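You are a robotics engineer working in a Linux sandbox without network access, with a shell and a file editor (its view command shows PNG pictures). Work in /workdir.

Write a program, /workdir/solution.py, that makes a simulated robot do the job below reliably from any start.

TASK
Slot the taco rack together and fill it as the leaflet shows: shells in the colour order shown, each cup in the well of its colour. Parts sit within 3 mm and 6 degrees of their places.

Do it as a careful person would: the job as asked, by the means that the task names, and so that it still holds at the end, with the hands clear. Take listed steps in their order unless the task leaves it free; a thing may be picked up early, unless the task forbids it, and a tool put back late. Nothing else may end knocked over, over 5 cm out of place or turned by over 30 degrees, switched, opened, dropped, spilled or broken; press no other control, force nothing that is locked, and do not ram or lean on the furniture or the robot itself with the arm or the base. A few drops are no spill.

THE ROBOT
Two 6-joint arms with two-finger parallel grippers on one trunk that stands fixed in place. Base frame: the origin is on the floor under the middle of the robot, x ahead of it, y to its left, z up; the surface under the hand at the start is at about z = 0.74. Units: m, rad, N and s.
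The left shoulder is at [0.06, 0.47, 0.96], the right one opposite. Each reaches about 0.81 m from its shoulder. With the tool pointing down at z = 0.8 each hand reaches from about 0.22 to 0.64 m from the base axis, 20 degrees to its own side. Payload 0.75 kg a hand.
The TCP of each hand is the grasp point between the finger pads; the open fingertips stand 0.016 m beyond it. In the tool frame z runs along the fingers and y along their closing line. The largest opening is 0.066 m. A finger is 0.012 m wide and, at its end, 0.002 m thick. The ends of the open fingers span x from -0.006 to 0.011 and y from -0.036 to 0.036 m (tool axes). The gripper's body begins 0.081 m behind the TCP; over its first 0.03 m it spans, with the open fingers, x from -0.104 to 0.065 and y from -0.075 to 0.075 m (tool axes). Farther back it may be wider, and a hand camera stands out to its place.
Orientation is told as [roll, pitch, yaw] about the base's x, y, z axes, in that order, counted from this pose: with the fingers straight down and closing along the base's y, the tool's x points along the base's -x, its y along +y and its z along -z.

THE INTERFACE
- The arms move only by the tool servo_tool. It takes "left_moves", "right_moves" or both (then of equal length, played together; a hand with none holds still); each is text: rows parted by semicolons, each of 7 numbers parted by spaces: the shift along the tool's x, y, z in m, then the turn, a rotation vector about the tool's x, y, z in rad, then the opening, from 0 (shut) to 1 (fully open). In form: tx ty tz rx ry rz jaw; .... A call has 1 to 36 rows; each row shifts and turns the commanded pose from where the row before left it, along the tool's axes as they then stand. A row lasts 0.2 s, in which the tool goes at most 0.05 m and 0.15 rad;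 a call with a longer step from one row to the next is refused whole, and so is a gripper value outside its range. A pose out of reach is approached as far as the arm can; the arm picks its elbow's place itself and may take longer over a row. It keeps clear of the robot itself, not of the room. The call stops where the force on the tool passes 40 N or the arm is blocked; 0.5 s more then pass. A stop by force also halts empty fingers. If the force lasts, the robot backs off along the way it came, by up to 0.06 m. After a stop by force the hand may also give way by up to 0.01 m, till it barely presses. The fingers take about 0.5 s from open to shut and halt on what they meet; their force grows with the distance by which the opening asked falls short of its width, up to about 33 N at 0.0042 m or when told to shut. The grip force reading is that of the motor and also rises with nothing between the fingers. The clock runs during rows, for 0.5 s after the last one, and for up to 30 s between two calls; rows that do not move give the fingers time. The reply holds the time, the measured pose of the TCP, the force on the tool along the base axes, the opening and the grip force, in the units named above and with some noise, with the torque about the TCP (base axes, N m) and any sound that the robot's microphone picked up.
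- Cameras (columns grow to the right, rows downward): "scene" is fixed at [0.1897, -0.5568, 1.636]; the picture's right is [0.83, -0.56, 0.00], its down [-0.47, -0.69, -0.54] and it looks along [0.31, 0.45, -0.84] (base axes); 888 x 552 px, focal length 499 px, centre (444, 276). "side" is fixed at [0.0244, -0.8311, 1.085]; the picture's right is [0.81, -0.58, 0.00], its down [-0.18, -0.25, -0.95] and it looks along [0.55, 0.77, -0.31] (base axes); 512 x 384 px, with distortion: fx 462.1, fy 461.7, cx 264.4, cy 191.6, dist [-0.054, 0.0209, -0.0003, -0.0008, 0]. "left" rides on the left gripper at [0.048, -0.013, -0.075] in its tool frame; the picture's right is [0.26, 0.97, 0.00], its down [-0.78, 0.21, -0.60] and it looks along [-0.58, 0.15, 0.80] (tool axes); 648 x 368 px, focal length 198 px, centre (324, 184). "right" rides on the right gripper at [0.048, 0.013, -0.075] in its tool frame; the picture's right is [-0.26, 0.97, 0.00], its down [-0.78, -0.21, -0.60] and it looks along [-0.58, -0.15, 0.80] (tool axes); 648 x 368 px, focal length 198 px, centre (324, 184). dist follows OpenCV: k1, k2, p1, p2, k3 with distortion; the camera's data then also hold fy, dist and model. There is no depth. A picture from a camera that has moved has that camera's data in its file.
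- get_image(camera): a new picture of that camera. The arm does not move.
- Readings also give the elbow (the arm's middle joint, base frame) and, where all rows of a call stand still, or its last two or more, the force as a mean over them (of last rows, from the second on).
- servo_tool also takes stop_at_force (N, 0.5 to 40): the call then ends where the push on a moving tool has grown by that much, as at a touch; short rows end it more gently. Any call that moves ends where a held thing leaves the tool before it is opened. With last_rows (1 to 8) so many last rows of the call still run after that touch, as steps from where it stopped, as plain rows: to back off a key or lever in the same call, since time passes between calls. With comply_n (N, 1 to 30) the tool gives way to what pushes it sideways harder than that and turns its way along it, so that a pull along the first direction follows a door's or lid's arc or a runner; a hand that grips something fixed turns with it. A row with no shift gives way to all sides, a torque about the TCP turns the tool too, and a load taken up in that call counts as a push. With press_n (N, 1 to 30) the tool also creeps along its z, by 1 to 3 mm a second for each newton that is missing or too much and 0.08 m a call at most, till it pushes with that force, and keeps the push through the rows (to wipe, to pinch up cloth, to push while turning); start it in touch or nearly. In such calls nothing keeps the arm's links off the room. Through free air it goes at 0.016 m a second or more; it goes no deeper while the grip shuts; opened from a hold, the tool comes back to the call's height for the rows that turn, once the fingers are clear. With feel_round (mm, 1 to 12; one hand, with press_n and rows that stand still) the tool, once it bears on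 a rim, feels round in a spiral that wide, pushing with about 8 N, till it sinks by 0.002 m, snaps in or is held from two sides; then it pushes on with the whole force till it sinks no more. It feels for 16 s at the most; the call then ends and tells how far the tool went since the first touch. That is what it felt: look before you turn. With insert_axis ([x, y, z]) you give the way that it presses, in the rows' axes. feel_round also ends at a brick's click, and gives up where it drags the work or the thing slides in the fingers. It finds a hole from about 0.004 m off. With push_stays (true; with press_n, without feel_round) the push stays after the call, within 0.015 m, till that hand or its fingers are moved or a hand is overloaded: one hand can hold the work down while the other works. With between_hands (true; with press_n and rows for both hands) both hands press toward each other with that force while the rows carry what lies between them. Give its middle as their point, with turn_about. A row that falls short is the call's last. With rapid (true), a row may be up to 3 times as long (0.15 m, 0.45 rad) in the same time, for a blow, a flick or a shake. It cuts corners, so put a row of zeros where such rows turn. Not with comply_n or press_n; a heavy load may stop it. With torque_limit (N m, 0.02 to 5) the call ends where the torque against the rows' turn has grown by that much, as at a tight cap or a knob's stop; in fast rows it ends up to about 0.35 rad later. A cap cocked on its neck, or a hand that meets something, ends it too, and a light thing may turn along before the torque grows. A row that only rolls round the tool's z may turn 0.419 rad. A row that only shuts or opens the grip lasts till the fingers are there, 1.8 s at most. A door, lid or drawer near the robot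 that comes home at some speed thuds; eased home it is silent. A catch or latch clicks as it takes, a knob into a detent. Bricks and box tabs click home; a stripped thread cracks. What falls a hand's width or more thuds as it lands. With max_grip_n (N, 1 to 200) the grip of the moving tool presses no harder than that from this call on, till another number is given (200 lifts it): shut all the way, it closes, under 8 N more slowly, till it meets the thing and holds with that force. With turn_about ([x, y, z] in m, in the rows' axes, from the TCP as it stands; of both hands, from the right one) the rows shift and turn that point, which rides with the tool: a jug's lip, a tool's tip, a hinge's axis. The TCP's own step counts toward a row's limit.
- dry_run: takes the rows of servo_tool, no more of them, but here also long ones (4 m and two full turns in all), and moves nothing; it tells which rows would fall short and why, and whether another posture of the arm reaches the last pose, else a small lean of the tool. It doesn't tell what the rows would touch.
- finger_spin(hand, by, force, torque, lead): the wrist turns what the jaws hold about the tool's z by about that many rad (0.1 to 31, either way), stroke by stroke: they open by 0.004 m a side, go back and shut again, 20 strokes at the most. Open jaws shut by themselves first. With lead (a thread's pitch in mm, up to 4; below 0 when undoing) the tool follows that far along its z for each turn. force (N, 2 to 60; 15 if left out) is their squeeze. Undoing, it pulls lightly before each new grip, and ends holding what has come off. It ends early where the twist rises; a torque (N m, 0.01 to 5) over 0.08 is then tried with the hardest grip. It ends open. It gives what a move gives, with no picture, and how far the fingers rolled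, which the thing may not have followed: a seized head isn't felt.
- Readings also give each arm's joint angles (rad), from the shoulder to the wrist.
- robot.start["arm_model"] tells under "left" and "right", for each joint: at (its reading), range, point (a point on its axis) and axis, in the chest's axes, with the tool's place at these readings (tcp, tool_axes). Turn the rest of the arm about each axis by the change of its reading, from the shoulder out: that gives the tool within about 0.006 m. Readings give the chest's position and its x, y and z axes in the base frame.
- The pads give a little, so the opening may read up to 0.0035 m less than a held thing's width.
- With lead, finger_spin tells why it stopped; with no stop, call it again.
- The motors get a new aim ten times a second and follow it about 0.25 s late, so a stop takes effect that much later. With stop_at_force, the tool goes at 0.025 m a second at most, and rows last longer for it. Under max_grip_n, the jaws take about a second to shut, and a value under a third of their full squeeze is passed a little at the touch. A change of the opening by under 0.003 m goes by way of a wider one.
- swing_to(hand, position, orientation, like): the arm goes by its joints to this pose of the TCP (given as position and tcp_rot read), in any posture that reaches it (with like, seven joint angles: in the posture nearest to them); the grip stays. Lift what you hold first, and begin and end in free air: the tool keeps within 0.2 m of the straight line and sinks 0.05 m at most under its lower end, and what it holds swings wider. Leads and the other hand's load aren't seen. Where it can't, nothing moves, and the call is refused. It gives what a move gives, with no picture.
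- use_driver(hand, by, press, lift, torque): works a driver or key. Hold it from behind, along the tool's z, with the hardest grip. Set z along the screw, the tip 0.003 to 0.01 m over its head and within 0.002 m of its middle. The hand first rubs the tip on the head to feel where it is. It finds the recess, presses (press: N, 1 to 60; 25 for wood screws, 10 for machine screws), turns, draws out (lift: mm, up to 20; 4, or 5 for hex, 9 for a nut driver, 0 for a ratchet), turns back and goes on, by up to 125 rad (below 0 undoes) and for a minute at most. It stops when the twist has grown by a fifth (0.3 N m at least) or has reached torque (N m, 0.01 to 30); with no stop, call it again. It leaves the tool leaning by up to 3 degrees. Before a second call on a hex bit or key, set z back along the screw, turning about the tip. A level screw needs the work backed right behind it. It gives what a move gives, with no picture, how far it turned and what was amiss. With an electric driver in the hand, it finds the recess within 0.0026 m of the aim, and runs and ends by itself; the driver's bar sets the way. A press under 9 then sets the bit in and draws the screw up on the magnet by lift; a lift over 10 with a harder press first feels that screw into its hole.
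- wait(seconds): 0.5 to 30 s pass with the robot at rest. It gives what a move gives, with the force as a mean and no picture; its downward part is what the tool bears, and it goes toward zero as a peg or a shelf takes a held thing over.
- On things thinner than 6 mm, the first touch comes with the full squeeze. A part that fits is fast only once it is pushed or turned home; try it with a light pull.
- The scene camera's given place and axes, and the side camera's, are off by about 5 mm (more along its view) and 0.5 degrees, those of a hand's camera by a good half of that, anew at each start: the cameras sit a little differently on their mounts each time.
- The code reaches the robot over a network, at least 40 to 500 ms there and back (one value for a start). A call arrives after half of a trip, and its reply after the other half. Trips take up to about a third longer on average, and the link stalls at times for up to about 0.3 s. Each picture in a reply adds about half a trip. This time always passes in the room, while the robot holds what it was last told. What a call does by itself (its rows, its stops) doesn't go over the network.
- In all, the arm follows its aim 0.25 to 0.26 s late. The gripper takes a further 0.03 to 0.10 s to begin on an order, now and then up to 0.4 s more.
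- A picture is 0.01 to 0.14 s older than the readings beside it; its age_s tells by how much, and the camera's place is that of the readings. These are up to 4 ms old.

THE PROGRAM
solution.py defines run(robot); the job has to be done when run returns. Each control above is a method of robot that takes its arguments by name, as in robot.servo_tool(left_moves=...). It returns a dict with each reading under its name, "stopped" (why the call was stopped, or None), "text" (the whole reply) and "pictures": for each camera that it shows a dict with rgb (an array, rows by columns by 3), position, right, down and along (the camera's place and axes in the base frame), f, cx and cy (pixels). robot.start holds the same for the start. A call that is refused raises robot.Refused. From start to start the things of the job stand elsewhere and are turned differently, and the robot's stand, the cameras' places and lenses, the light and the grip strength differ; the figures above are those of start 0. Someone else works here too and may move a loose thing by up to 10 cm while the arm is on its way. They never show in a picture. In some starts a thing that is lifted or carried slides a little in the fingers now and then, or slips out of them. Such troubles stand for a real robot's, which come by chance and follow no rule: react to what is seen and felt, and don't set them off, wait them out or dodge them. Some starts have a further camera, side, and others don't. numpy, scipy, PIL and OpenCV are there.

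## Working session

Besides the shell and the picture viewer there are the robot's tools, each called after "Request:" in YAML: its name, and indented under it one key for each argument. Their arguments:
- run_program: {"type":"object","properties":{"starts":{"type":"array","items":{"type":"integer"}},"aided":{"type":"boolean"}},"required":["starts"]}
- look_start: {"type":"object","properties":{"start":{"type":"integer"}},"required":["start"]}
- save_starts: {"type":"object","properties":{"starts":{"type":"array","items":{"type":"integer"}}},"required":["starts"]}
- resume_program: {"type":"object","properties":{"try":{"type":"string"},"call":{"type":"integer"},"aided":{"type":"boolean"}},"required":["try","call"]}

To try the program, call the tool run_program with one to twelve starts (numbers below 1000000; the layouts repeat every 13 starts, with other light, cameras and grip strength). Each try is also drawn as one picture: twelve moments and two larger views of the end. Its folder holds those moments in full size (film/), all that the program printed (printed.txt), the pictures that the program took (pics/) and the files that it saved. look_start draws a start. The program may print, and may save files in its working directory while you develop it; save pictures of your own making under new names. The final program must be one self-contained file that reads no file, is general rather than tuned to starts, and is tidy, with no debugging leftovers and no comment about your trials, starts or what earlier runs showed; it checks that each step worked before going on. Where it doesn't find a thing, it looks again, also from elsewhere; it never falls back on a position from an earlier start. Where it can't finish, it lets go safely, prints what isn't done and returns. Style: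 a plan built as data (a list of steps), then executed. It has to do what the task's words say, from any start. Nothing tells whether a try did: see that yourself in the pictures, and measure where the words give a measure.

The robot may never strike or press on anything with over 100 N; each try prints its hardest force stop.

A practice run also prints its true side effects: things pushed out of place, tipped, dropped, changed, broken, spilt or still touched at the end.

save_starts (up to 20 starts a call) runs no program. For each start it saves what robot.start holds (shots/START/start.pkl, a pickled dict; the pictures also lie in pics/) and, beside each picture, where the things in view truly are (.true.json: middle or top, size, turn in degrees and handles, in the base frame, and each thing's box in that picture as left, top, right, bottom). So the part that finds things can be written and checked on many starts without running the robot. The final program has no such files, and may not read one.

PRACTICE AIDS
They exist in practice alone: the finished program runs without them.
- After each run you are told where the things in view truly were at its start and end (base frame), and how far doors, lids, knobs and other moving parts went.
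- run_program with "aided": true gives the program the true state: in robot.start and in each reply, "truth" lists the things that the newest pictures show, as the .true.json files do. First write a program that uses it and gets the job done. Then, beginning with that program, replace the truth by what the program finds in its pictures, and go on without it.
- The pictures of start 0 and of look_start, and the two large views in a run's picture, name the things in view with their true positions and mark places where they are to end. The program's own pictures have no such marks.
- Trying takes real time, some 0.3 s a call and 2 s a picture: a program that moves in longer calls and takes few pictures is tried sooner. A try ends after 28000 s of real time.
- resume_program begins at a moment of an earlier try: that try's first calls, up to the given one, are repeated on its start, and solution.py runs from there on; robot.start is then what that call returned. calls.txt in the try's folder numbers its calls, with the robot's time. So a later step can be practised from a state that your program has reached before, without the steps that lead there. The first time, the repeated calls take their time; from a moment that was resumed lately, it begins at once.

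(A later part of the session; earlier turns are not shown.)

```bash
cd /workdir/dev; cat src/h_bench.py; cat hook.py
```

```text
# ---------------------------------------------------------------- knowing the table and moving over it

REGION = grid((0.17, 0.86), (-0.66, 0.5), 6 * MM)
PARKS = [(0.22, 0.42, 1.0), (0.24, 0.17, 1.04)]
SURE, LIKELY = 0.55, 0.38
ROUGHLY = np.array([7 * MM, 7 * MM, 0, 0, 0, 3 * DEG])
NEARLY = np.array([2 * MM, 2 * MM, 0, 0, 0, 0.8 * DEG])


class Bench:
    """The arms and the things, with the means to look at them and to move among them."""

    def __init__(self, robot):
        self.robot = robot
        self.arms = {side: Arm(robot, side) for side in SHOULDERS}
        self.board, self.holder = Thing(BOARD_KIND), Thing(HOLDER_KIND)
        self.bystanders = [Thing(TURNTABLE_KIND), Thing(LEAFLET_KIND)]
        self.parts = [Thing(kind, frame((0, y, 6 * MM)), self.holder) for kind, y in HOLDER_STOCK]
        self.parts += [Thing(kind) for kind in LOOSE_STOCK]
        self.things = [self.board, self.holder, *self.bystanders, *self.parts]
        self.scene_pose = camera_pose(robot.start['pictures']['scene'])
        self.scene, self.decoys = None, []

    def other(self, arm):
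        return next(other for other in self.arms.values() if other is not arm)

    def load(self, arm):
        return next((thing for thing in self.parts if thing.bearer is arm), None)

    def bodies(self, *without):
        return [thing.body for thing in self.things if thing not in without]

    def group(self, root):
        """The things that rest on a thing, with itself."""
        return [thing for thing in self.things if thing.root is root]

    def outline(self, root):
        return [(thing.kind.shape, inverse(root.pose) @ thing.pose) for thing in self.group(root)]

    # ------------------------------------------------------------ moving

    def missing(self):
        return [thing for thing in self.things if thing.lost and thing not in self.bystanders]

    def way_to(self, arm, goal, bodies=()):
        """A clear way for a hand, or None; and points on the hand and on its load."""
        load, points = self.load(arm), hand_points(max(arm.width, arm.jaw * OPEN))
        if load:
            points = np.vstack([points, carry(load.place, load.kind.points)])
        floor = [(PALM_FLOOR[0], raised(SAME, 0.06))] if self.missing() else []
        routes = [route] if load and load.kind.stands else [route, joint_route]
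        return clear_way(arm.side, arm.goal, goal, points, [*FURNITURE, *floor, *self.bodies(load), *bodies], routes), points

    def in_the_way(self, other, poses, points):
        """Whether an arm comes near the points on their way through the poses, and nearer than it is at first."""
        rooms = clearance(carry(np.array(poses), points), other.bodies)
        return rooms.min() < min(0.025, rooms[0] - 2 * MM)

    def travel(self, arm, goal, then=()):
        """Take a hand to a pose through free air; the other arm makes room for that, and for the poses after it."""
        way, points = self.way_to(arm, goal)
        if way is None and not self.load(arm):
            self.park(arm)
            way, points = self.way_to(arm, goal)
        if way is None:
            raise Trouble(f'the {arm.side} arm has no clear way')
        other = self.other(arm)
        if self.in_the_way(other, [*way, *then], points) and not self.load(other):
            self.park(other)
        arm.follow(way)

    def park(self, arm, spot=PARKS[0]):
        goal = pointing(np.multiply(spot, (1, arm.sign, 1)), 0)
        if arm.on_track and norm(gap(arm.goal, goal)) < 0.01:
            return
        way = arm.on_track and (self.way_to(arm, goal, self.other(arm).bodies)[0] or self.way_to(arm, goal)[0])
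        if way:
            arm.follow(way)
        else:
            self.lift_clear(arm)
            arm.swing(goal)

    def lift_clear(self, arm, height=0.15):
        rise = TABLE + height - carry(arm.goal, TIP)[2]
        if rise > 0:
            arm.shift(within_reach(arm.side, raised(arm.goal, rise)), 0.015)

    def clear_viewpoints(self, arm, tools, bodies=()):
        """(cost, tool) of those viewpoints that the arm can take with room to spare, the easiest first."""
        bodies = [*FURNITURE, *self.bodies(), *bodies]
        costs = strain(arm.side, tools) + 4 * np.linalg.norm(tools[:, :3, 3] - arm.goal[:3, 3], axis=1)
        able = np.isfinite(costs)
        costs[able] += crowding(clearance(carry(tools[able], hand_points(OPEN)), bodies), 0.025, 0.045)
        return [(costs[index], tools[index]) for index in np.argsort(costs) if np.isfinite(costs[index])]

    def watch(self, arm, thing, pose, bodies=()):
        """Put a hand where its camera best sees a thing at a pose, and the board; tells whether there is such a place."""
        others = [*self.bodies(thing, self.board), *self.other(arm).bodies]
        slack = freedom(pose, pose, [2 * MM, 1 * MM, 2 * MM, 1 * DEG, 2 * DEG, 0.5 * DEG])
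        tools = np.array([*viewpoints(arm, carry(pose, thing.kind.middle)), arm.goal])
        options = []
        for cost, tool in self.clear_viewpoints(arm, tools, [*bodies, *self.other(arm).bodies])[:50]:
            view = arm.view_from(tool)
            doubts = (doubt(view, thing.kind.shape, pose, slack, others)
                      + doubt(view, BOARD, self.board.pose, arm.wobble(self.board.pose, 2), [*others, (thing.kind.shape, pose)]))
            options.append((cost + 6 * doubts, tool))
        for _, tool in sorted(options, key=lambda option: option[0])[:8]:
            arm.set_jaws(OPEN, wait=False)
            way, points = self.way_to(arm, tool)
            if way and not self.in_the_way(self.other(arm), way, points):
                arm.follow(way)
                return True
        return False

    # ------------------------------------------------------------ finding things

    def overview(self, data=None):
        data = data or self.robot.get_image(camera='scene')['pictures']['scene']
        arms = [body for arm in self.arms.values() for body in arm.bodies]
        self.scene = Picture(data, self.scene_pose, Picture(data, self.scene_pose, blockers=arms).table_gain(), arms)
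        return self.scene

    def candidates(self, picture, thing, region=REGION):
        """(merit, pose) of the places where a picture may show a thing that stands on the table."""
        kind = thing.kind
        others = [other.body for other in self.things if not other.root.lost and other.root is not thing]
        yaws = {LEAFLET_KIND: (-0.5, 0.5), TURNTABLE_KIND: (0, 0.01)}.get(kind, (0, 2 * np.pi / len(kind.twins)))
        found = spot(picture, self.outline(thing), [(STANDING, yaws)], kind.key, region, others, 5 if kind.stands else 3)
        if len(kind.twins) > 2:
            ring = at_height(circle(0.040), 0.03)
            found = [(merit * (1 - excess(lookup(picture.tone('wood'), picture.project(carry(pose, ring))).mean(), 0.4, 0.6)), pose)
                     for merit, pose in found]
        return [(merit, level(pose)) for merit, pose in found]

    def vacant(self, thing, pose):
        """Whether a thing could stand at a pose: no other is known there, and it was not looked for there in vain."""
        core = carry(pose, at_height((np.vstack([thing.kind.sole, thing.kind.middle]) + thing.kind.middle)[:, :2] / 2, 0.01))
        known = [other.body for other in self.things if not other.root.lost and other.root is not thing]
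        return (clearance(core, known) > 0
                and not any(kind is thing.kind and norm(place[:2, 3] - pose[:2, 3]) < 0.03 for kind, place in self.decoys))

    def outlooks(self):
        """Pictures of the table, from ever more places."""
        for park in PARKS:
            for arm in self.arms.values():
                self.park(arm, park)
            yield self.overview()
        for arm in self.arms.values():
            self.park(arm)
        for arm, (x, y, heading) in itertools.product(self.arms.values(), ((0.42, 0.36, 0), (0.33, 0.14, -0.6))):
            if not self.load(arm):
                arm.set_jaws(OPEN, wait=False)
                self.travel(arm, pointing((x, y * arm.sign, 0.98), heading * arm.sign, 40 * DEG))
                yield arm.look()

    def survey(self, needed=None):
        """Look for the things whose places are not known, until those that are needed are found."""
        needed, seen = needed or self.missing(), {thing.kind: [] for thing in self.things if thing.lost}
        if not any(thing.lost for thing in needed):
            return
        for count, picture in enumerate(self.outlooks()):
            for kind, found in seen.items():
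                missing = [thing for thing in self.things if thing.lost and thing.kind is kind]
                if missing:
                    found += self.candidates(picture, missing[0])
                for thing in missing:
                    merit, pose = max((place for place in found if self.vacant(thing, place[1])),
                                      key=lambda place: place[0], default=(0, None))
                    if merit > (SURE if count < 2 and thing in self.parts else LIKELY):
                        thing.place, thing.lost = pose, False
            if not any(thing.lost for thing in needed):
                return
        raise Trouble('not found: ' + ', '.join(thing.kind.name for thing in needed if thing.lost))

    def fit_near(self, arm, picture, thing, guess, sizes, wobble=1.0):
        """(merit, fit) of a standing thing, with all that rests on it, near a guess in a hand's picture."""
        parts, others = self.outline(thing), self.bodies(*self.group(thing)) + self.other(arm).bodies
        slack = np.c_[freedom(guess, guess, sizes), arm.wobble(guess, wobble)]
        fit = locate(picture, parts, guess, slack, others)
        return np.sqrt(fit.support * likeness(picture, parts, fit.pose, others)), fit

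    def sight(self, arm, picture, thing, sizes, wobble=1.0):
        """Place a standing thing by a hand's picture, which is searched if the thing isn't where it was."""
        last = level(thing.pose)
        merit, fit = self.fit_near(arm, picture, thing, last, sizes, wobble)
        if merit < SURE:
            nearby = REGION[np.linalg.norm(REGION - carry(last, thing.kind.key[1])[:2], axis=1) < 0.15]
            guesses = [pose for _, pose in self.candidates(picture, thing, nearby) if self.vacant(thing, pose)]
            fits = [self.fit_near(arm, picture, thing, guess, ROUGHLY, wobble) for guess in guesses]
            merit, fit = max([(merit, fit), *fits], key=lambda option: option[0])
        if merit < LIKELY:
            thing.lost = True
            raise Trouble(f'the {thing.kind.name} is not where it was')
        thing.place = fit.pose
        return gap(last, fit.pose)

    # ------------------------------------------------------------ measuring

    def anchor(self, arm, picture):
        """Place the board by a hand's picture, where that shows enough of it."""
        board, others = level(self.board.pose), self.bodies(self.board) + self.other(arm).bodies
        fit = locate(picture, [(BOARD, SAME)], board, np.c_[freedom(board, board, NEARLY), arm.wobble(board, 1.5)], others)
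        if fit.support > 0.55 and fit.count > 25:
            self.board.place = fit.pose
            return True
        return False

    def pictures_of_rack(self, arms):
        """A picture from each hand, placed so that all agree on the board as the last one sees it."""
        pictures = []
        for arm in arms:
            picture = arm.look()
            if not self.anchor(arm, picture) and arm is not arms[-1]:
                if norm(self.sight(arm, picture, self.board, ROUGHLY)[:2]) > 0.01:
                    raise Trouble('the board has been moved')
            picture.blockers += self.other(arm).bodies
            pictures.append((picture, inverse(self.board.pose) @ picture.pose))
        for picture, place in pictures:
            picture.pose = self.board.pose @ place
        return [picture for picture, _ in pictures]

    def measure(self, thing, pictures, slack):
        """Place a part by pictures, the most telling first; returns how well it fits that one."""
        parts, others, best = [(thing.kind.shape, SAME)], self.bodies(thing), (-1, None)
        for widening in (1, 3):
            fit = locate(pictures[0], parts, thing.pose, slack * widening, others)
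            best = max(best, (fit.support if fit.count > 15 else 0, fit), key=lambda option: option[0])
            if best[0] > 0.65:
                break
        support, fit = best
        if support > LIKELY:
            for picture in pictures[1:]:
                fit = refine(picture, parts, fit.pose, np.linalg.cholesky(fit.spread), others=others, reaches=(3, 2, 2, 1.5))
            thing.put(fit.pose, thing.bearer)
        return support

    # ------------------------------------------------------------ calibration

    def calibration_views(self, arm):
        """Five poses that show the board, as unlike in their joint angles as can be had with ease."""
        tools = np.vstack([viewpoints(arm, carry(self.board.pose, (x, 0, BOARD_TOP)), (0.22, 0.28), (-30, 0, 30))
                           for x in (-0.08, 0.08)])
        tools = tools[carry(tools, hand_points(OPEN))[..., 2].min(1) > TABLE + 0.085]
        costs, tools = map(np.array, zip(*self.clear_viewpoints(arm, tools)))
        joints, chosen = joints_for(arm.side, tools) * (3, 2, 2, 1, 1.5, 0.7), [costs.argmin()]
        while len(chosen) < 5:
            chosen.append((np.linalg.norm(joints[:, None] - joints[chosen], axis=2).min(1) - 0.15 * costs).argmax())
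        return tools[chosen[:1] + sorted(chosen[1:], key=lambda index: joints[index, 5])]

    def calibrate_camera(self, arm):
        self.travel(arm, pointing((0.29, 0.22 * arm.sign, 0.885), 0, -22 * DEG))
        pictures, widths = [], []
        for width in (OPEN / 2, OPEN):
            arm.set_jaws(width)
            pictures.append(arm.look())
            widths.append(arm.width)
        arm.mount = find_mount(arm.side, pictures, widths)[0]

    def calibrate(self):
        """Find how the cameras sit and how far the joints' readings are off, from pictures of the board."""
        self.survey([self.board])
        seen_from_afar, sightings = self.board.pose, []
        for arm in self.arms.values():
            self.calibrate_camera(arm)
            for count, tool in enumerate(self.calibration_views(arm)):
                self.travel(arm, tool)
                board = self.board.pose
                self.sight(arm, arm.look(), self.board, ROUGHLY, wobble=(10, 6, 4, 3, 3)[count])
                sightings.append((arm.side, arm.joints, inverse(arm.pose) @ self.board.pose))
                offsets, self.board.place, misfits = find_offsets(sightings, level(board))
                for each in self.arms.values():
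                    each.offsets, each.goal = offsets[each.side], tool_at(each.side, joints_for(each.side, each.goal)
                                                                          + offsets[each.side] - each.offsets)
            self.park(arm)
        if np.median(misfits.reshape(2, -1), axis=1).max() > 3:
            raise Trouble('the views of the board disagree')
        board, picture = self.board.pose, self.overview()
        slack = freedom(board, self.scene_pose, [8 * MM, 8 * MM, 15 * MM] + [0.7 * DEG] * 3)
        fits = [refine(picture, [(BOARD, SAME)], board, slack, start) for start in
                (seen_from_afar, search(picture, [(BOARD, SAME)], board, slack))]
        self.scene_pose = board @ inverse(max(fits, key=lambda fit: fit.count).pose) @ self.scene_pose
        for thing in self.things:
            thing.lost = thing.bearer is None and thing is not self.board


# ---------------------------------------------------------------- development harness
import pickle, time, traceback, builtins
np.set_printoptions(linewidth=220, suppress=True, precision=1)
LOG, NOTES, CALLS, STATE, VIEWS = [], [], [0], {'truth': [], 'clock': 0, 'job': None}, []
STOP_AFTER = None


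def note(*a):
    NOTES.append('[%d %.0fs] ' % (CALLS[0], STATE['clock']) + ' '.join(('%.2f' % x) if isinstance(x, float) else str(x) for x in a))


def print(*a):
    note('PRINT', *a); builtins.print(*a)


class Spy:
    def __init__(s, robot):
        s.robot, s.start, s.Refused = robot, robot.start, robot.Refused
        LOG.append(('start', {}, robot.start))

    def __getattr__(s, name):
        def call(**k):
            r = getattr(s.robot, name)(**k)
            CALLS[0] += 1
            STATE['clock'] = r.get('clock', STATE['clock'])
            if name == 'get_image': STATE['truth'] = r.get('truth') or []
            if r.get('stopped'): note('STOPPED', r['stopped'])
            for l in r['text'].split('\n'):
                if 'sound' in l or 'heard' in l: note('SOUND', l)
            keep = dict(r)
            if r.get('pictures'):
                keep['pictures'] = {c: {**d, 'rgb': cv2.imencode('.png', np.asarray(d['rgb']))[1]} for c, d in r['pictures'].items()}
            LOG.append((name, k, keep))
            return r
        return call


TRUE_NAME = {'board': 'taco board', 'holder': 'slotted holder', 'yellow shell': 'taco shell', 'purple shell': 'taco shell',
             'red cup': 'salsa cup', 'green cup': 'guacamole cup'}


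def tpose(t):
    y = t['yaw'] * DEG + (np.pi / 2 if t['name'] in ('cross foot', 'taco shell', 'slotted holder') else 0)
    return flat(*t['centre'], y)


def versus(thing, pose=None):
    """estimate minus truth, in the thing's axes"""
    pose = thing.pose if pose is None else pose
    c = pose @ frame(thing.kind.middle)
    ts = [t for t in STATE['truth'] if t['name'] == TRUE_NAME.get(thing.kind.name, thing.kind.name)]
    if not ts: return 'T?'
    t = min(ts, key=lambda t: norm(c[:3, 3] - t['centre']))
    d = (c[:3, 3] - t['centre']) @ c[:3, :3]
    return 'T%s y%.0f t%s' % (np.round(d * 1e3).astype(int), wrap(yaw_of(c) - yaw_of(tpose(t)), np.pi) / DEG * (len(thing.kind.twins) < 3), t['tilt'])


def show(step):
    return '%s%s' % (step[:3] * 1e3, step[3:] / DEG)


def spy_on(owner, name, after, before=None):
    inner = getattr(owner, name) if not isinstance(owner, dict) else owner[name]
    def outer(*a, **k):
        token = before(*a, **k) if before else None
        r = inner(*a, **k)
        after(r, token, *a, **k)
        return r
    if isinstance(owner, dict): owner[name] = outer
    else: setattr(owner, name, outer)


def snap(job, picture, thing, tag):
    pictures = picture if isinstance(picture, list) else [picture]
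    for p in pictures:
        VIEWS.append(dict(call=p.call, camera=p.camera, pose=p.pose.copy(), gain=p.gain_, tag=tag, thing=job.things.index(thing),
                          blockers=[([k for k, s in NAMED.items() if s is sh][0], q) for sh, q in p.blockers],
                          things=[(t.kind.name, t.pose.copy()) for t in job.things]))


NAMED = {'f1': FINGERS[1], 'f-1': FINGERS[-1], 'palm': PALM, 'wrist': WRIST, 'link': LINK}
G_ = globals()
nothing = lambda *a, **k: None
def tagpic(r, _, arm):
    r.call, r.camera, r.gain_ = CALLS[0], arm.side, arm.gain
spy_on(Arm, 'look', tagpic)
spy_on(Job, '__init__', lambda r, _, job, robot: STATE.update(job=job))
spy_on(Bench, 'candidates', lambda r, _, job, pic, th, *a: note('  cand', th.kind.name, ' | '.join('%.2f %s %s' % (m, np.round(p[:2, 3] * 100).astype(int), versus(th, p)) for m, p in sorted(r, key=lambda o: -o[0]) if m > .2)))
spy_on(Bench, 'fit_near', lambda r, _, job, arm, pic, th, guess, *a: note('  fit', arm.side[0], th.kind.name, 'merit', float(r[0]), 'sup', r[1].support, r[1].count, show(gap(guess, r[1].pose)), versus(th, r[1].pose)))
spy_on(Bench, 'sight', lambda r, _, job, arm, pic, th, *a, **k: snap(job, pic, th, 'sight'))
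spy_on(Bench, 'anchor', lambda r, old, job, arm, pic: r or note('  anchor failed', arm.side))
def after_measure(r, old, job, th, pics, slack):
    snap(job, pics, th, 'measure')
    near = min((s for s in SEATS if s.kind is th.kind), key=lambda s: norm((job.board.pose @ s.place)[:3, 3] - th.pose[:3, 3]))
    off = min((gap(SAME, inverse(job.board.pose @ near.place @ tw) @ th.pose) for tw in th.kind.twins), key=lambda g: norm(g[3:]))
    note('  meas', th.kind.name, len(pics), 'sup', float(r), 'd', show(gap(SAME, inverse(old) @ th.place)), ('seat ' + show(off)) if norm(off[:3]) < .08 else '', versus(th), 'B', versus(job.board))
spy_on(Bench, 'measure', after_measure, lambda job, th, *a: th.place)
spy_on(Arm, 'settle', lambda r, c, arm, pose, *a: note('  settle', arm.side[0], CALLS[0] - c, show(gap(pose, arm.pose)), 'bias', show(arm.bias)), lambda *a: CALLS[0])
spy_on(Job, 'tug', nothing, lambda job, th, side, tug: note('tug', th.kind.name, side, th.pose[:2, 3] * 100, yaw_of(th.pose) / DEG, 'tilt', np.arccos(-tug[0][2, 2]) / DEG))
spy_on(Arm, 'swing', nothing, lambda arm, p: note('swing', arm.side))
spy_on(Arm, 'set_jaws', lambda r, _, arm, w, **k: w in (0, CRADLE) and note('  shut', arm.width * 1e3, show(gap(arm.goal, arm.pose))))
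spy_on(G_, 'find_mount', lambda r, _, side, *a: note('mount', side, float(r[1]), show(gap(drawn_mount(side), r[0]))))
spy_on(G_, 'find_offsets', lambda r, _, s, b: len(s) % 5 or note('offsets', r[0]['left'] * 1e3, r[0]['right'] * 1e3, r[2]))
spy_on(G_, 'plan_haul', lambda r, _, *a: note('haul', r and (round(float(r.cost), 1), r.way[-1][:2, 3] * 100, round(yaw_of(r.way[-1]) / DEG), r.side, r.pinch[1:], int(r.steps), [t.kind.name for t in r.in_the_way])))
spy_on(Job, 'pick', nothing, lambda job, th, c: note('pick', th.kind.name, c.side, 'cost', float(c.cost), 'grip', int(c.grip), th.pose[:2, 3] * 100))
spy_on(Job, 'put_down', nothing, lambda job, arm, th, p: note('put down', th.kind.name, p[:2, 3] * 100))
spy_on(Job, 'let_go', nothing, lambda job, arm, th, p: note('let go'))
spy_on(Job, 'lower', lambda r, *a: note('lowered', r), lambda *a: note('lower'))
spy_on(Bench, 'watch', lambda r, _, job, arm, th, pose, *a: note('watch', r, 'range', norm((arm.pose @ arm.mount)[:3, 3] - pose[:3, 3]), carry(inverse(pose), (arm.pose @ arm.mount)[:3, 3]) * 100))
CHECKS, RESUME = {}, None
def checkpoint(job, step):
    ref = lambda b: None if b is None else b.side if isinstance(b, Arm) else job.things.index(b)
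    CHECKS[CALLS[0]] = pickle.dumps(dict(step=step.name, call=CALLS[0], hauls=job.hauls, scene_pose=job.scene_pose,
        arms={s: {k: v for k, v in vars(a).items() if k not in ('robot', 'lens')} for s, a in job.arms.items()},
        lens={s: (a.lens.f, a.lens.centre, a.lens.size) for s, a in job.arms.items()},
        things=[(t.place, ref(t.bearer), t.lost) for t in job.things], filled={k: ref(t) for k, t in job.filled.items()}))
def restore(job, d):
    ref = lambda b: None if b is None else job.arms[b] if isinstance(b, str) else job.things[b]
    for s, a in job.arms.items():
        vars(a).update(d['arms'][s]); a.lens = View(SAME, *d['lens'][s])
    for t, (p, b, l) in zip(job.things, d['things']): t.place, t.bearer, t.lost = p, ref(b), l
    job.hauls, job.scene_pose, job.filled = d['hauls'], d['scene_pose'], {k: ref(t) for k, t in d['filled'].items()}
    LOG.extend([LOG[0]] * d['call']); CALLS[0] = d['call']
    job.overview()
def before_step(job, step):
    if RESUME and not CHECKS: restore(job, RESUME)
    STATE['step'] = step
    checkpoint(job, step)
    note('STEP', step.name)
    if STOP_AFTER is not None and STOP_AFTER in STATE.get('last', ''): raise SystemExit
    STATE['last'] = step.name
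spy_on(Job, 'recover', lambda r, _, job: (checkpoint(job, STATE['step']), note('RECOVERED')))
spy_on(Job, 'set_in', nothing, lambda job, *a: (checkpoint(job, STATE['step']), note('SET_IN')))
spy_on(G_, 'carry_out', nothing, before_step)
real_run = run


def run(robot):
    t = time.time()
    try:
        spy = Spy(robot)
        if RESUME:
            del PLAN[:[s.name for s in PLAN].index(RESUME['step'])]
            blank = dict(rgb=np.zeros((4, 4, 3), np.uint8), f=1, cx=1, cy=1, position=Z, right=X, down=Y, along=Z)
            spy.start = {'pictures': {c: blank for c in ('scene', 'left', 'right')}}
            for s in SHOULDERS: spy.start.update({s + '_position': X, s + '_tcp_rot': X, s + '_width': 0})
        real_run(spy)
    except SystemExit:
        pass
    except Exception:
        note(traceback.format_exc())
        builtins.print(traceback.format_exc()[-500:])
    note('wall %.0f cpu %.0f' % (time.time() - t, time.process_time()))
    builtins.print(NOTES[-1])
    if not G_.get('REPLAY'):
        pickle.dump(LOG, open('log.pkl', 'wb'))
        pickle.dump(VIEWS, open('views.pkl', 'wb'))
        pickle.dump(CHECKS, open('checks.pkl', 'wb'))
        open('notes.txt', 'w').write('\n'.join(NOTES) + '\n')
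```

```bash
cd /workdir/dev; cat src/a_geo.py src/b_shape.py src/c_kit.py src/f_things.py
```

```text
import itertools
from collections import namedtuple
from dataclasses import dataclass

import cv2
import numpy as np
from scipy.optimize import least_squares
from scipy.spatial.transform import Rotation

# ---------------------------------------------------------------- geometry

X, Y, Z = np.eye(3)
MM = 1e-3
DEG = np.pi / 180
SAME = np.eye(4)


def turn(vector):
    """The rotation matrix of a rotation vector."""
    return cv2.Rodrigues(np.asarray(vector, float))[0]


def about(axis, angles):
    """The rotation matrices about a unit axis, for an angle or an array of them."""
    angles, skew = np.asarray(angles)[..., None, None], np.cross(np.eye(3), axis)
    return np.eye(3) + np.sin(angles) * skew + (1 - np.cos(angles)) * (skew @ skew)


def turn_of(rotation):
    """The rotation vector of a rotation matrix."""
    axis = (rotation - rotation.T)[[2, 0, 1], [1, 2, 0]] / 2
    sine, cosine = np.linalg.norm(axis), (np.trace(rotation) - 1) / 2
    if cosine < -0.9:
        return cv2.Rodrigues(rotation)[0].ravel()
    return axis * np.arctan2(sine, cosine) / max(sine, 1e-12)


def frame(position=(0, 0, 0), rotation=SAME[:3, :3]):
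    """A pose, or an array of poses."""
    poses = np.zeros(np.broadcast_shapes(np.shape(position)[:-1], rotation.shape[:-2]) + (4, 4))
    poses[..., :3, :3], poses[..., :3, 3], poses[..., 3, 3] = rotation, position, 1
    return poses


def flat(x, y, z, yaw):
    return frame(np.stack(np.broadcast_arrays(x, y, z), -1), about(Z, yaw))


def inverse(poses):
    back = np.swapaxes(poses[..., :3, :3], -1, -2)
    return frame(-(back @ poses[..., :3, 3:])[..., 0], back)


def carry(poses, points):
    """Points as a pose places them, or as each of an array of poses does."""
    shifts = poses[:3, 3] if poses.ndim == 2 else poses[..., None, :3, 3]
    return np.asarray(points) @ np.swapaxes(poses[..., :3, :3], -1, -2) + shifts


def nudged(pose, step):
    """The pose shifted by step[:3] and turned by step[3:] about its own origin, in world axes."""
    return frame(pose[:3, 3] + step[:3], turn(step[3:]) @ pose[:3, :3])


def raised(pose, height):
    return frame(Z * height) @ pose


def gap(start, end):
    """The step that nudges start onto end."""
    return np.r_[end[:3, 3] - start[:3, 3], turn_of(end[:3, :3] @ start[:3, :3].T)]


def between(start, end, share):
    return nudged(start, gap(start, end) * share)


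def yaw_of(pose):
    return np.arctan2(pose[..., 1, 0], pose[..., 0, 0])


def lean_of(pose):
    return np.arccos(np.clip(pose[2, 2], -1, 1))


def wrap(angle, period=2 * np.pi):
    return (angle + period / 2) % period - period / 2


def unit(vectors):
    return vectors / np.maximum(np.linalg.norm(vectors, axis=-1, keepdims=True), 1e-12)


def norm(vector):
    return float(np.linalg.norm(vector))


def freedom(body, pivot, sizes):
    """Steps of a body (as columns) that come of shifts and turns of given sizes in the pivot's frame."""
    axes = pivot[:3, :3]
    steps = np.zeros((6, 6))
    steps[:3, :3] = steps[3:, 3:] = axes
    steps[:3, 3:] = np.cross(axes.T, body[:3, 3] - pivot[:3, 3]).T
    return steps * np.asarray(sizes)


def grid(x_range, y_range, pitch):
    return np.dstack(np.meshgrid(np.arange(*x_range, pitch), np.arange(*y_range, pitch))).reshape(-1, 2)


def excess(value, limit, scale):
    """A cost that grows with the square of how far the value passes the limit."""
    return (np.maximum(value - limit, 0) / scale) ** 2


# ---------------------------------------------------------------- shapes

COMPASS = unit(np.array([way for way in itertools.product((-1, 0, 1), repeat=3) if any(way)], float))


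class Shape:
    """A solid as polygons, with marks spaced along the edges that a camera can make out.

    A mark holds a point, the edge's direction, the normals of the faces on its two sides,
    the way out of its colour, and whether it shows even where it is no silhouette.
    """

    def __init__(self, faces, tone=None, lines=(), spacing=1.5 * MM, creases=True):
        faces = [np.asarray(face, float) for face in faces]
        normals = [unit(np.cross(face, np.roll(face, -1, 0)).sum(0)) for face in faces]
        self.colour = tone
        self.corners = np.unique(np.vstack(faces or [np.zeros(3)]).round(6), axis=0)
        self.triangles = np.array([face[[0, i, i + 1]] for face in faces for i in range(1, len(face) - 1)])
        self.fans = np.array([len(face) - 2 for face in faces])
        self.normals = np.array(normals)
        self.radius = np.linalg.norm(self.corners, axis=1).max()
        self.bounds = np.vstack([COMPASS, *normals[:8]])
        self.extents = (self.corners @ self.bounds.T).max(0)
        sides = {}
        for face, normal in zip(faces, normals):
            for a, b in zip(face, np.roll(face, -1, 0)):
                key = tuple(sorted((tuple(a.round(6)), tuple(b.round(6)))))
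                sides.setdefault(key, []).append(normal)
        edges = [(a, b, n[0], n[1], unit(n[0] + n[1]), creases and n[0] @ n[1] < 0.5, tone, False)
                 for (a, b), n in sides.items() if tone and len(n) == 2 and n[0] @ n[1] < 0.99999]
        edges += [(a, b, normal, normal, out, True, colour, True) for a, b, normal, out, colour in lines]
        marks = []
        for a, b, *rest in edges:
            a, b = np.array(a), np.array(b)
            count = max(1, int(round(norm(b - a) / spacing)))
            marks += [(a + (b - a) * (i + 0.5) / count, (b - a) / count, *rest) for i in range(count)]
        columns = [np.array(column) for column in zip(*marks)] or [np.zeros((0, 3))] * 5 + [np.zeros(0, bool)] * 3
        self.point, self.along, self.left, self.right, self.out, self.crease, self.tone, self.painted = columns


def prism(outline, low, high, axes=(X, Y, Z)):
    """The faces of an anticlockwise outline drawn out along the third axis."""
    under, over = (np.c_[outline, np.full(len(outline), level)] @ np.array(axes) for level in (low, high))
    walls = [[under[i - 1], under[i], over[i], over[i - 1]] for i in range(len(outline))]
    return [under[::-1], over] + walls


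def plate(half, tone):
    """A flat part on edge, from the right half of its outline in mm; its origin is mid-bottom."""
    outline = np.vstack([half, np.array(half)[::-1] * [-1, 1]]) * MM
    return Shape(prism(outline, -PLATE / 2, PLATE / 2, (X, Z, -Y)), tone)


def skin(rings):
    """The faces that join rings of points, each anticlockwise seen from the next."""
    faces = [[a[i - 1], a[i], b[i], b[i - 1]] for a, b in zip(rings, rings[1:]) for i in range(len(a))]
    return faces + [rings[0][::-1], rings[-1]]


def circle(radius, centre=(0, 0), count=48):
    angles = np.arange(count) * 2 * np.pi / count
    return np.c_[np.cos(angles), np.sin(angles)] * radius + centre


def oblong(length, width, centre=(0, 0)):
    return np.array([(1, -1), (1, 1), (-1, 1), (-1, -1)]) * (length / 2, width / 2) + centre


def at_height(outline, height):
    return np.c_[outline, np.full(len(outline), height)]


def drawn(outline, height, tone):
    """The lines round a level patch of one colour."""
    points = at_height(outline, height)
    return [(a, b, Z, unit(np.cross(b - a, Z)), tone) for a, b in zip(points, np.roll(points, -1, 0))]


def hidden(eye, points, bodies, slack=1.2 * MM):
    """Which points lie behind one of the bodies, given as (shape, pose), seen from the eye."""
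    rays = points - eye
    lengths = np.linalg.norm(rays, axis=1)
    rays = rays / lengths[:, None]
    covered = np.zeros(len(points), bool)
    for shape, pose in bodies:
        centre = pose[:3, 3] - eye
        near = np.flatnonzero(~covered & (centre @ centre - (rays @ centre) ** 2 < shape.radius ** 2))
        if not len(near):
            continue
        local_eye = carry(inverse(pose), eye)
        firsts = np.cumsum(shape.fans) - shape.fans
        depths = ((shape.triangles[firsts, 0] - local_eye) * shape.normals).sum(1)
        front = depths < 0
        if not front.any():
            continue
        local = rays[near] @ pose[:3, :3]
        corners = shape.triangles[np.repeat(front, shape.fans)] - local_eye
        signs = [local @ np.cross(corners[:, i - 1], corners[:, i]).T > 0 for i in range(3)]
        inside = ((signs[0] == signs[1]) & (signs[1] == signs[2])).astype(np.uint8)
        inside = np.add.reduceat(inside, np.cumsum(shape.fans[front]) - shape.fans[front], axis=1) % 2 == 1
        slopes = np.minimum(local @ shape.normals[front].T, -1e-9)
        covered[near] = (inside & (depths[front] / slopes < lengths[near, None] - slack)).any(1)
    return covered


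def clearance(points, bodies):
    """About how far each set of points (the last but one axis) stays from the bodies."""
    least = np.ones(points.shape[:-2])
    for shape, pose in bodies:
        bounds = shape.bounds @ pose[:3, :3].T
        least = np.minimum(least, (points @ bounds.T - shape.extents - bounds @ pose[:3, 3]).max(-1).min(-1))
    return least


def spread_over(shape, spacing=0.012):
    """Points on a shape's edges, about the spacing apart."""
    shares = np.linspace(0, 1, 30)[:, None, None, None]
    points = (shape.triangles * shares + np.roll(shape.triangles, 1, 1) * (1 - shares)).reshape(-1, 3)
    return points[np.unique(np.floor(points / spacing), axis=0, return_index=True)[1]]


# ---------------------------------------------------------------- the kit, measured in m or mm

TABLE = 0.74
TABLE_FRONT = 0.17
PLATE = 5 * MM
BOARD_SIZE = (0.340, 0.146, 0.018)
BOARD_TOP = BOARD_SIZE[2]
SLOTS = (-0.149, 0.077)
SLOT_SIZE = (6 * MM, 0.102)
WELLS = {'red': (0.1285, 0.035), 'green': (0.1285, -0.035)}
WELL_RADIUS = 0.024
RING_RADIUS = 0.0305


def make_board():
    length, width, _ = BOARD_SIZE
    bend = 0.010
    quarters = circle(bend, count=16)
    outline = np.vstack([np.roll(quarters, 4 - 4 * i, 0)[:5] + corner
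                         for i, corner in enumerate(oblong(length - 2 * bend, width - 2 * bend))])
    lines = []
    for x in SLOTS:
        lines += drawn(oblong(*SLOT_SIZE, (x, 0)), BOARD_TOP, 'dark')
    for colour, centre in WELLS.items():
        lines += drawn(circle(RING_RADIUS, centre), BOARD_TOP, colour)
    return Shape(prism(outline, 0, BOARD_TOP), 'wood', lines, creases=False)


def make_cup(tone):
    profile = [(20.8, 0), (24, 11), (26.6, 27), (28, 40), (25, 40), (24.6, 35)]
    return Shape(skin([at_height(circle(r * MM, count=36), z * MM) for r, z in profile]), tone)


def make_shell(tone):
    rings, wall = [], 2.2
    for angle in np.linspace(0, np.pi, 25):
        x, z = -68 * np.cos(angle), 2.5 + 58.5 * abs(np.sin(angle)) ** 1.07
        y = 9.8 + 0.13 * z
        half = [(9.8, 0), (y, z), (y - wall, z), (10.1 - wall, wall)]
        rings.append(np.array([(x, y, z) for y, z in half] + [(x, -y, z) for y, z in half[::-1]]) * MM)
    return Shape(skin(rings), tone, creases=False)


BOARD = make_board()
FOOT = plate([(48.3, 0), (50, 1.7), (50, 36.7), (44.7, 42), (35.1, 42), (33.6, 38.9), (33.6, 22), (27.2, 22),
              (27.2, 38.9), (25.7, 42)], 'orange')
RAIL = plate([(108, 0), (110, 3), (110, 15.7), (116.2, 15.7), (116.2, 3), (118.2, 0), (127, 0), (127, 38), (121, 44)]
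             + [(bay + x, z) for bay in (75, 25) for x, z in
                ((18.3, 44), (15.4, 40.3), (11.6, 14), (-11.6, 14), (-15.4, 40.3), (-18.3, 44))], 'teal')
HOLDER = Shape(prism(oblong(0.080, 0.137), 0, 0.022))
TURNTABLE = Shape(prism(circle(0.097), 0, 0.014) + [face for centre in circle(0.08, count=8)
                                                    for face in prism(oblong(MM, MM, centre), 0.014, 0.038)],
                  lines=drawn(circle(0.097), 0.014, 'wood'))
LEAFLET = Shape(prism([(0, 0), (0.004, 0), (0.138, 0.265), (0.134, 0.265)], -0.21, 0.21, (X, Z, -Y)), 'paper', spacing=4 * MM)


def make_finger(side):
    """A finger, a little oversize, with its tip's inner edge in the plane y = 0."""
    sections = [(17, -2.5, 9.5, -0.7, 2.7), (-24, -17, 17, 2.8, 20.2), (-38, -22, 20.5, 4.3, 25),
                (-42.5, -24, 25, 4.8, 26.5), (-49, -26, 28.5, 5.3, 26.5), (-56, -28, 28, 6, 26.5),
                (-61, -28, 23, 6.3, 27), (-72, -28, 23, 6.3, 40)]
    rings = [np.array([(back, inner, z), (back, outer, z), (front, outer, z), (front, inner, z)]) * [1, side, 1] * MM
             for z, back, front, inner, outer in sections]
    return Shape(skin([ring[::side] for ring in rings]))


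def make_finger_edges(side):
    """The straight edges of a finger that its hand's camera sees against the table."""
    edges = [((-3.01, 0.26, 11.58), (-24.58, 6.23, -48.26), -X), ((9.03, 4.56, 10.41), (15.9, 19.15, -23.42), X + Y / 3),
             ((24.12, 8.71, -44.31), (23.95, 20.05, -42.66), X + Z), ((7.43, 0.01, 15.73), (-0.07, -0.2, 15.32), Z),
             ((5.98, 7.36, -55.81), (13.88, 7.56, -55.74), Z)]
    mirror = np.array([1, side, 1])
    return Shape([], lines=[(a * mirror * MM, b * mirror * MM, X - Z, out * mirror, 'grey') for a, b, out in edges],
                 spacing=0.7 * MM)


FINGERS = {side: make_finger(side) for side in (1, -1)}
FINGER_EDGES = {side: make_finger_edges(side) for side in (1, -1)}
PALM = Shape(prism(oblong(0.169, 0.150, (-0.0195, 0)), -0.130, -0.081))
WRIST = Shape(prism(circle(0.055, count=8), -0.260, -0.130))
LINK = Shape(prism(circle(0.05, count=8), -0.04, 0.33))
FURNITURE = [(Shape(prism(oblong(2, 3), TABLE - 0.04, TABLE)), SAME),
             (Shape(prism(oblong(0.6, 3, (TABLE_FRONT - 0.31, 0)), 0, 0.82)), SAME)]
PALM_POINTS = np.vstack([spread_over(PALM, 0.03), WRIST.corners])
FINGER_POINTS = np.array([(3 + side * (5 + 0.28 * back), 2 + 0.39 * back, 15.5 - back)
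                          for back in np.arange(0, 70, 7) for side in (-1, 1)]) * MM


def pair(fingers, width, tool=SAME):
    return [(shape, tool @ frame(Y * side * width / 2)) for side, shape in fingers.items()]


def hand_bodies(width, tool):
    return pair(FINGERS, width, tool) + [(PALM, tool), (WRIST, tool)]


def finger_points(width):
    return np.vstack([(FINGER_POINTS + Y * width / 2) * (1, side, 1) for side in (1, -1)])


# ---------------------------------------------------------------- the things, and how each is held and set in

TIP = np.array([3, 0, 14.5]) * MM
STANDING = frame(Z * TABLE)
CRADLE = 0.0322
HALF_TURNS = flat(0, 0, 0, np.array([0, np.pi]))

# tool: where the hand goes to take the thing; held: where it is once the thing has settled between the pads
Grips = namedtuple('Grips', 'tool held cost')
# way: poses of a part in its seat's frame; gate: the height that it must have sunk below at their end
Stage = namedtuple('Stage', 'way gate')


@dataclass(eq=False)
class Kind:
    name: str
    shape: Shape
    key: tuple  # a colour, and a point that shows it
    twins: np.ndarray  # the turns that leave it looking the same
    grips: Grips = None
    jaws: float = OPEN  # the opening to take it with
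    release: float = OPEN  # the opening to let it go with
    widths: tuple = (0, 0)  # between which the opening reads while it is held
    hover: np.ndarray = None  # where it is lined up, in its seat's frame
    stages: tuple = ()
    stands: bool = False  # whether it may be put down on the table
    cradle: float = 0.0  # the opening at which it hangs between the fingers, if it must not be squeezed
    play: tuple = (2, 0.6, 2, 1.2, 3, 0.8)  # how far it may be off in the fingers, in mm and degrees on its own axes

    def __post_init__(self):
        self.points = spread_over(self.shape, max(0.015, self.shape.radius / 8))
        self.sole = self.shape.corners[self.shape.corners[:, 2] < 0.1 * MM]
        self.middle = (self.shape.corners.min(0) + self.shape.corners.max(0)) / 2


@dataclass(eq=False)
class Seat:
    name: str
    kind: Kind
    place: np.ndarray  # in the board's frame


class Thing:
    """A thing whose place is told in the frame of its bearer: another thing, an arm, or (None) the room."""

    def __init__(self, kind, place=frame((9, 0, TABLE)), bearer=None):
        self.kind, self.place, self.bearer, self.lost = kind, place, bearer, bearer is None

    @property
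    def pose(self):
        return self.place if self.bearer is None else self.bearer.pose @ self.place

    @property
    def body(self):
        return self.kind.shape, self.pose

    @property
    def root(self):
        return self.bearer.root if isinstance(self.bearer, Thing) else self

    def put(self, pose, bearer):
        self.place, self.bearer = pose if bearer is None else inverse(bearer.pose) @ pose, bearer


def level(pose):
    return flat(*pose[:2, 3], TABLE, yaw_of(pose))


def pinch(point, tilt, heading=0.0):
    """The tool's pose with its fingertips at a point, closing across the heading."""
    return pointing(point, heading, tilt) @ frame(-TIP)


def squared(place):
    """A held thing's place in the tool frame, put midway between the pads and parallel to them."""
    across = place[:3, 1]
    return frame(place[:3, 3] * (1, 0, 1), turn(np.cross(across, Y * np.sign(across[1]))) @ place[:3, :3])


def collect(choices):
    return Grips(*map(np.array, zip(*choices)))


def plate_grips():
    return collect((pinch((0, 0, 0.026), tilt * DEG),) * 2 + (((tilt - 10) / 30) ** 2,) for tilt in range(-20, 41, 10))


def cup_grips():
    return collect((pointing((0, 0, 0.033), 0, tilt * DEG),) * 2 + (((tilt - 10) / 25) ** 2,) for tilt in range(0, 41, 10))


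def shell_grips():
    """A shell is brittle. The fingers close loosely round it, and as they rise its flared rims lodge between them."""
    choices = []
    for tilt in (0, 12, 24, 35, 45, 52):
        rims = np.array([-8.8 if tilt else 2.5, 0, -2]) * MM
        held = pointing((0, 0, 0.061), 0, tilt * DEG) @ frame(-rims)
        choices.append((raised(held, -15 * MM), held, (tilt / 18) ** 2))
    return collect(choices)


def shell_tugs():
    """Tugs with one open finger at a shell's end: the tool before and after, and where the shell comes to stand."""
    for end, wall, skew, tilt in itertools.product(HALF_TURNS, (1, -1), (0, 20, 40), (20, 33, 45)):
        heading = wall * skew * DEG
        tool = flat(-0.068, wall * 0.010, 0.008, heading) @ pinch((0.012, wall * (0.009 - OPEN / 2), 0), tilt * DEG)
        stroke = frame(about(Z, heading / 3) @ Y * -wall * 0.055)
        swung = flat(0.05, 0, 0, wall * 22 * DEG) @ frame(X * -0.05)
        yield end @ tool, end @ stroke @ tool, end @ swung @ end


def board_pinches():
    """(tool, opening, cost) of the pinches on the web between the wells and on the walls round them."""
    walls = [(0.1285, 0, 0, 0.050, 0.5)]
    for side in (1, -1):
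        walls += [(0.1613, 0.035 * side, np.pi / 2, 0.040, 1), (0.1285, 0.066 * side, 0, 0.038, 1)]
    for (x, y, heading, jaws, cost), flip, tilt in itertools.product(walls, (0, np.pi), np.array([-15, 0, 15, 33]) * DEG):
        point = carry(flat(x, y, 9 * MM + 5 * MM * abs(np.sin(tilt)), heading + flip), X * 3 * MM * np.tan(tilt))
        yield pinch(point, tilt, heading=heading + flip), jaws, cost + (tilt / 0.5) ** 2


def over(height, across=0.0, lean=0.0):
    """A pose near a seat, in mm and degrees."""
    return frame((0, across * MM, height * MM), about(X, -lean * DEG))


def shell_kind(tone):
    return Kind(f'{tone} shell', make_shell(tone), (tone, (0, 0, 0.03)), HALF_TURNS, shell_grips(), 0.045, 0.038,
                (CRADLE - 1.6 * MM, CRADLE + 1.4 * MM), over(38), (Stage([over(9)], 0.016), Stage([over(-4)], 2.2 * MM)),
                stands=True, cradle=CRADLE, play=(3, 0.8, 4, 2, 4, 1.5))


def cup_kind(tone, glaze):
    return Kind(f'{tone} cup', make_cup(glaze), (tone, (0, 0, 0.035)), flat(0, 0, 0, np.arange(24) * 15 * DEG), cup_grips(),
                OPEN, 0.064, (0.044, 0.060), over(16), (Stage([over(-4)], 3.5 * MM),), stands=True)


BOARD_KIND = Kind('board', BOARD, ('red', (*WELLS['red'], 0.015)), SAME[None])
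HOLDER_KIND = Kind('holder', HOLDER, ('orange', (0, -0.0175, 0.04)), SAME[None])
LEAFLET_KIND = Kind('leaflet', LEAFLET, ('paper', (0.066, 0, 0.13)), SAME[None])
TURNTABLE_KIND = Kind('turntable', TURNTABLE, ('wood', (0, 0.088, 0.014)), SAME[None])
# A foot comes down leaning, with one edge in its slot, and is pushed to the slot's far side before it is set upright.
FOOT_KIND = Kind('cross foot', FOOT, ('orange', (0, 0, 0.02)), HALF_TURNS, plate_grips(), 0.022, 0.018, (0.002, 0.008),
                 over(14, -1.8, 4), (Stage([over(4, -1.8, 4), over(3, 3.2, 4), over(0, 1.5), over(-5)], 3 * MM),))
RAIL_KIND = Kind('notched rail', RAIL, ('teal', (0, 0, 0.01)), HALF_TURNS, plate_grips(), 0.022, 0.018, (0.002, 0.008),
                 over(42), (Stage([over(23)], 0.030), Stage([over(5)], 0.011), Stage([over(-4)], 2.2 * MM)))
YELLOW_SHELL, PURPLE_SHELL = shell_kind('yellow'), shell_kind('purple')
RED_CUP, GREEN_CUP = cup_kind('red', 'salsa'), cup_kind('green', 'green')
BOARD_PINCHES = list(board_pinches())
SHELL_TUGS = list(shell_tugs())

HOLDER_STOCK = [(FOOT_KIND, -0.0525), (FOOT_KIND, -0.0175), (RAIL_KIND, 0.0175), (RAIL_KIND, 0.0525)]
LOOSE_STOCK = [YELLOW_SHELL, YELLOW_SHELL, PURPLE_SHELL, PURPLE_SHELL, RED_CUP, GREEN_CUP]

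# The leaflet's steps, as places in the board's frame. Bays count from the end without wells.
SEATS = [
    Seat('the outer cross foot', FOOT_KIND, flat(SLOTS[0], 0, 0.011, np.pi / 2)),
    Seat('the inner cross foot', FOOT_KIND, flat(SLOTS[1], 0, 0.011, np.pi / 2)),
    Seat('the first rail', RAIL_KIND, flat(-0.036, -0.0304, 0.018, 0)),
    Seat('the second rail', RAIL_KIND, flat(-0.036, 0.0304, 0.018, 0)),
    Seat('a yellow shell in bay 1', YELLOW_SHELL, flat(-0.111, 0, 0.032, np.pi / 2)),
    Seat('a yellow shell in bay 3', YELLOW_SHELL, flat(-0.011, 0, 0.032, np.pi / 2)),
    Seat('a purple shell in bay 2', PURPLE_SHELL, flat(-0.061, 0, 0.032, np.pi / 2)),
    Seat('a purple shell in bay 4', PURPLE_SHELL, flat(0.039, 0, 0.032, np.pi / 2)),
    Seat('the red cup', RED_CUP, flat(*WELLS['red'], 0.009, 0)),
    Seat('the green cup', GREEN_CUP, flat(*WELLS['green'], 0.009, 0)),
]


def seat_for(thing):
    return next(seat for seat in SEATS if seat.kind is thing.kind)


def misplacement(kind, place, seat_place):
    """How far a part's middle is from its seat's, and by what angle it is turned from it."""
    off = inverse(seat_place) @ place
    angle = lean_of(off) if len(kind.twins) > 2 else min(norm(turn_of((off @ twin)[:3, :3])) for twin in kind.twins)
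    return norm(carry(off, kind.middle) - kind.middle), angle
```

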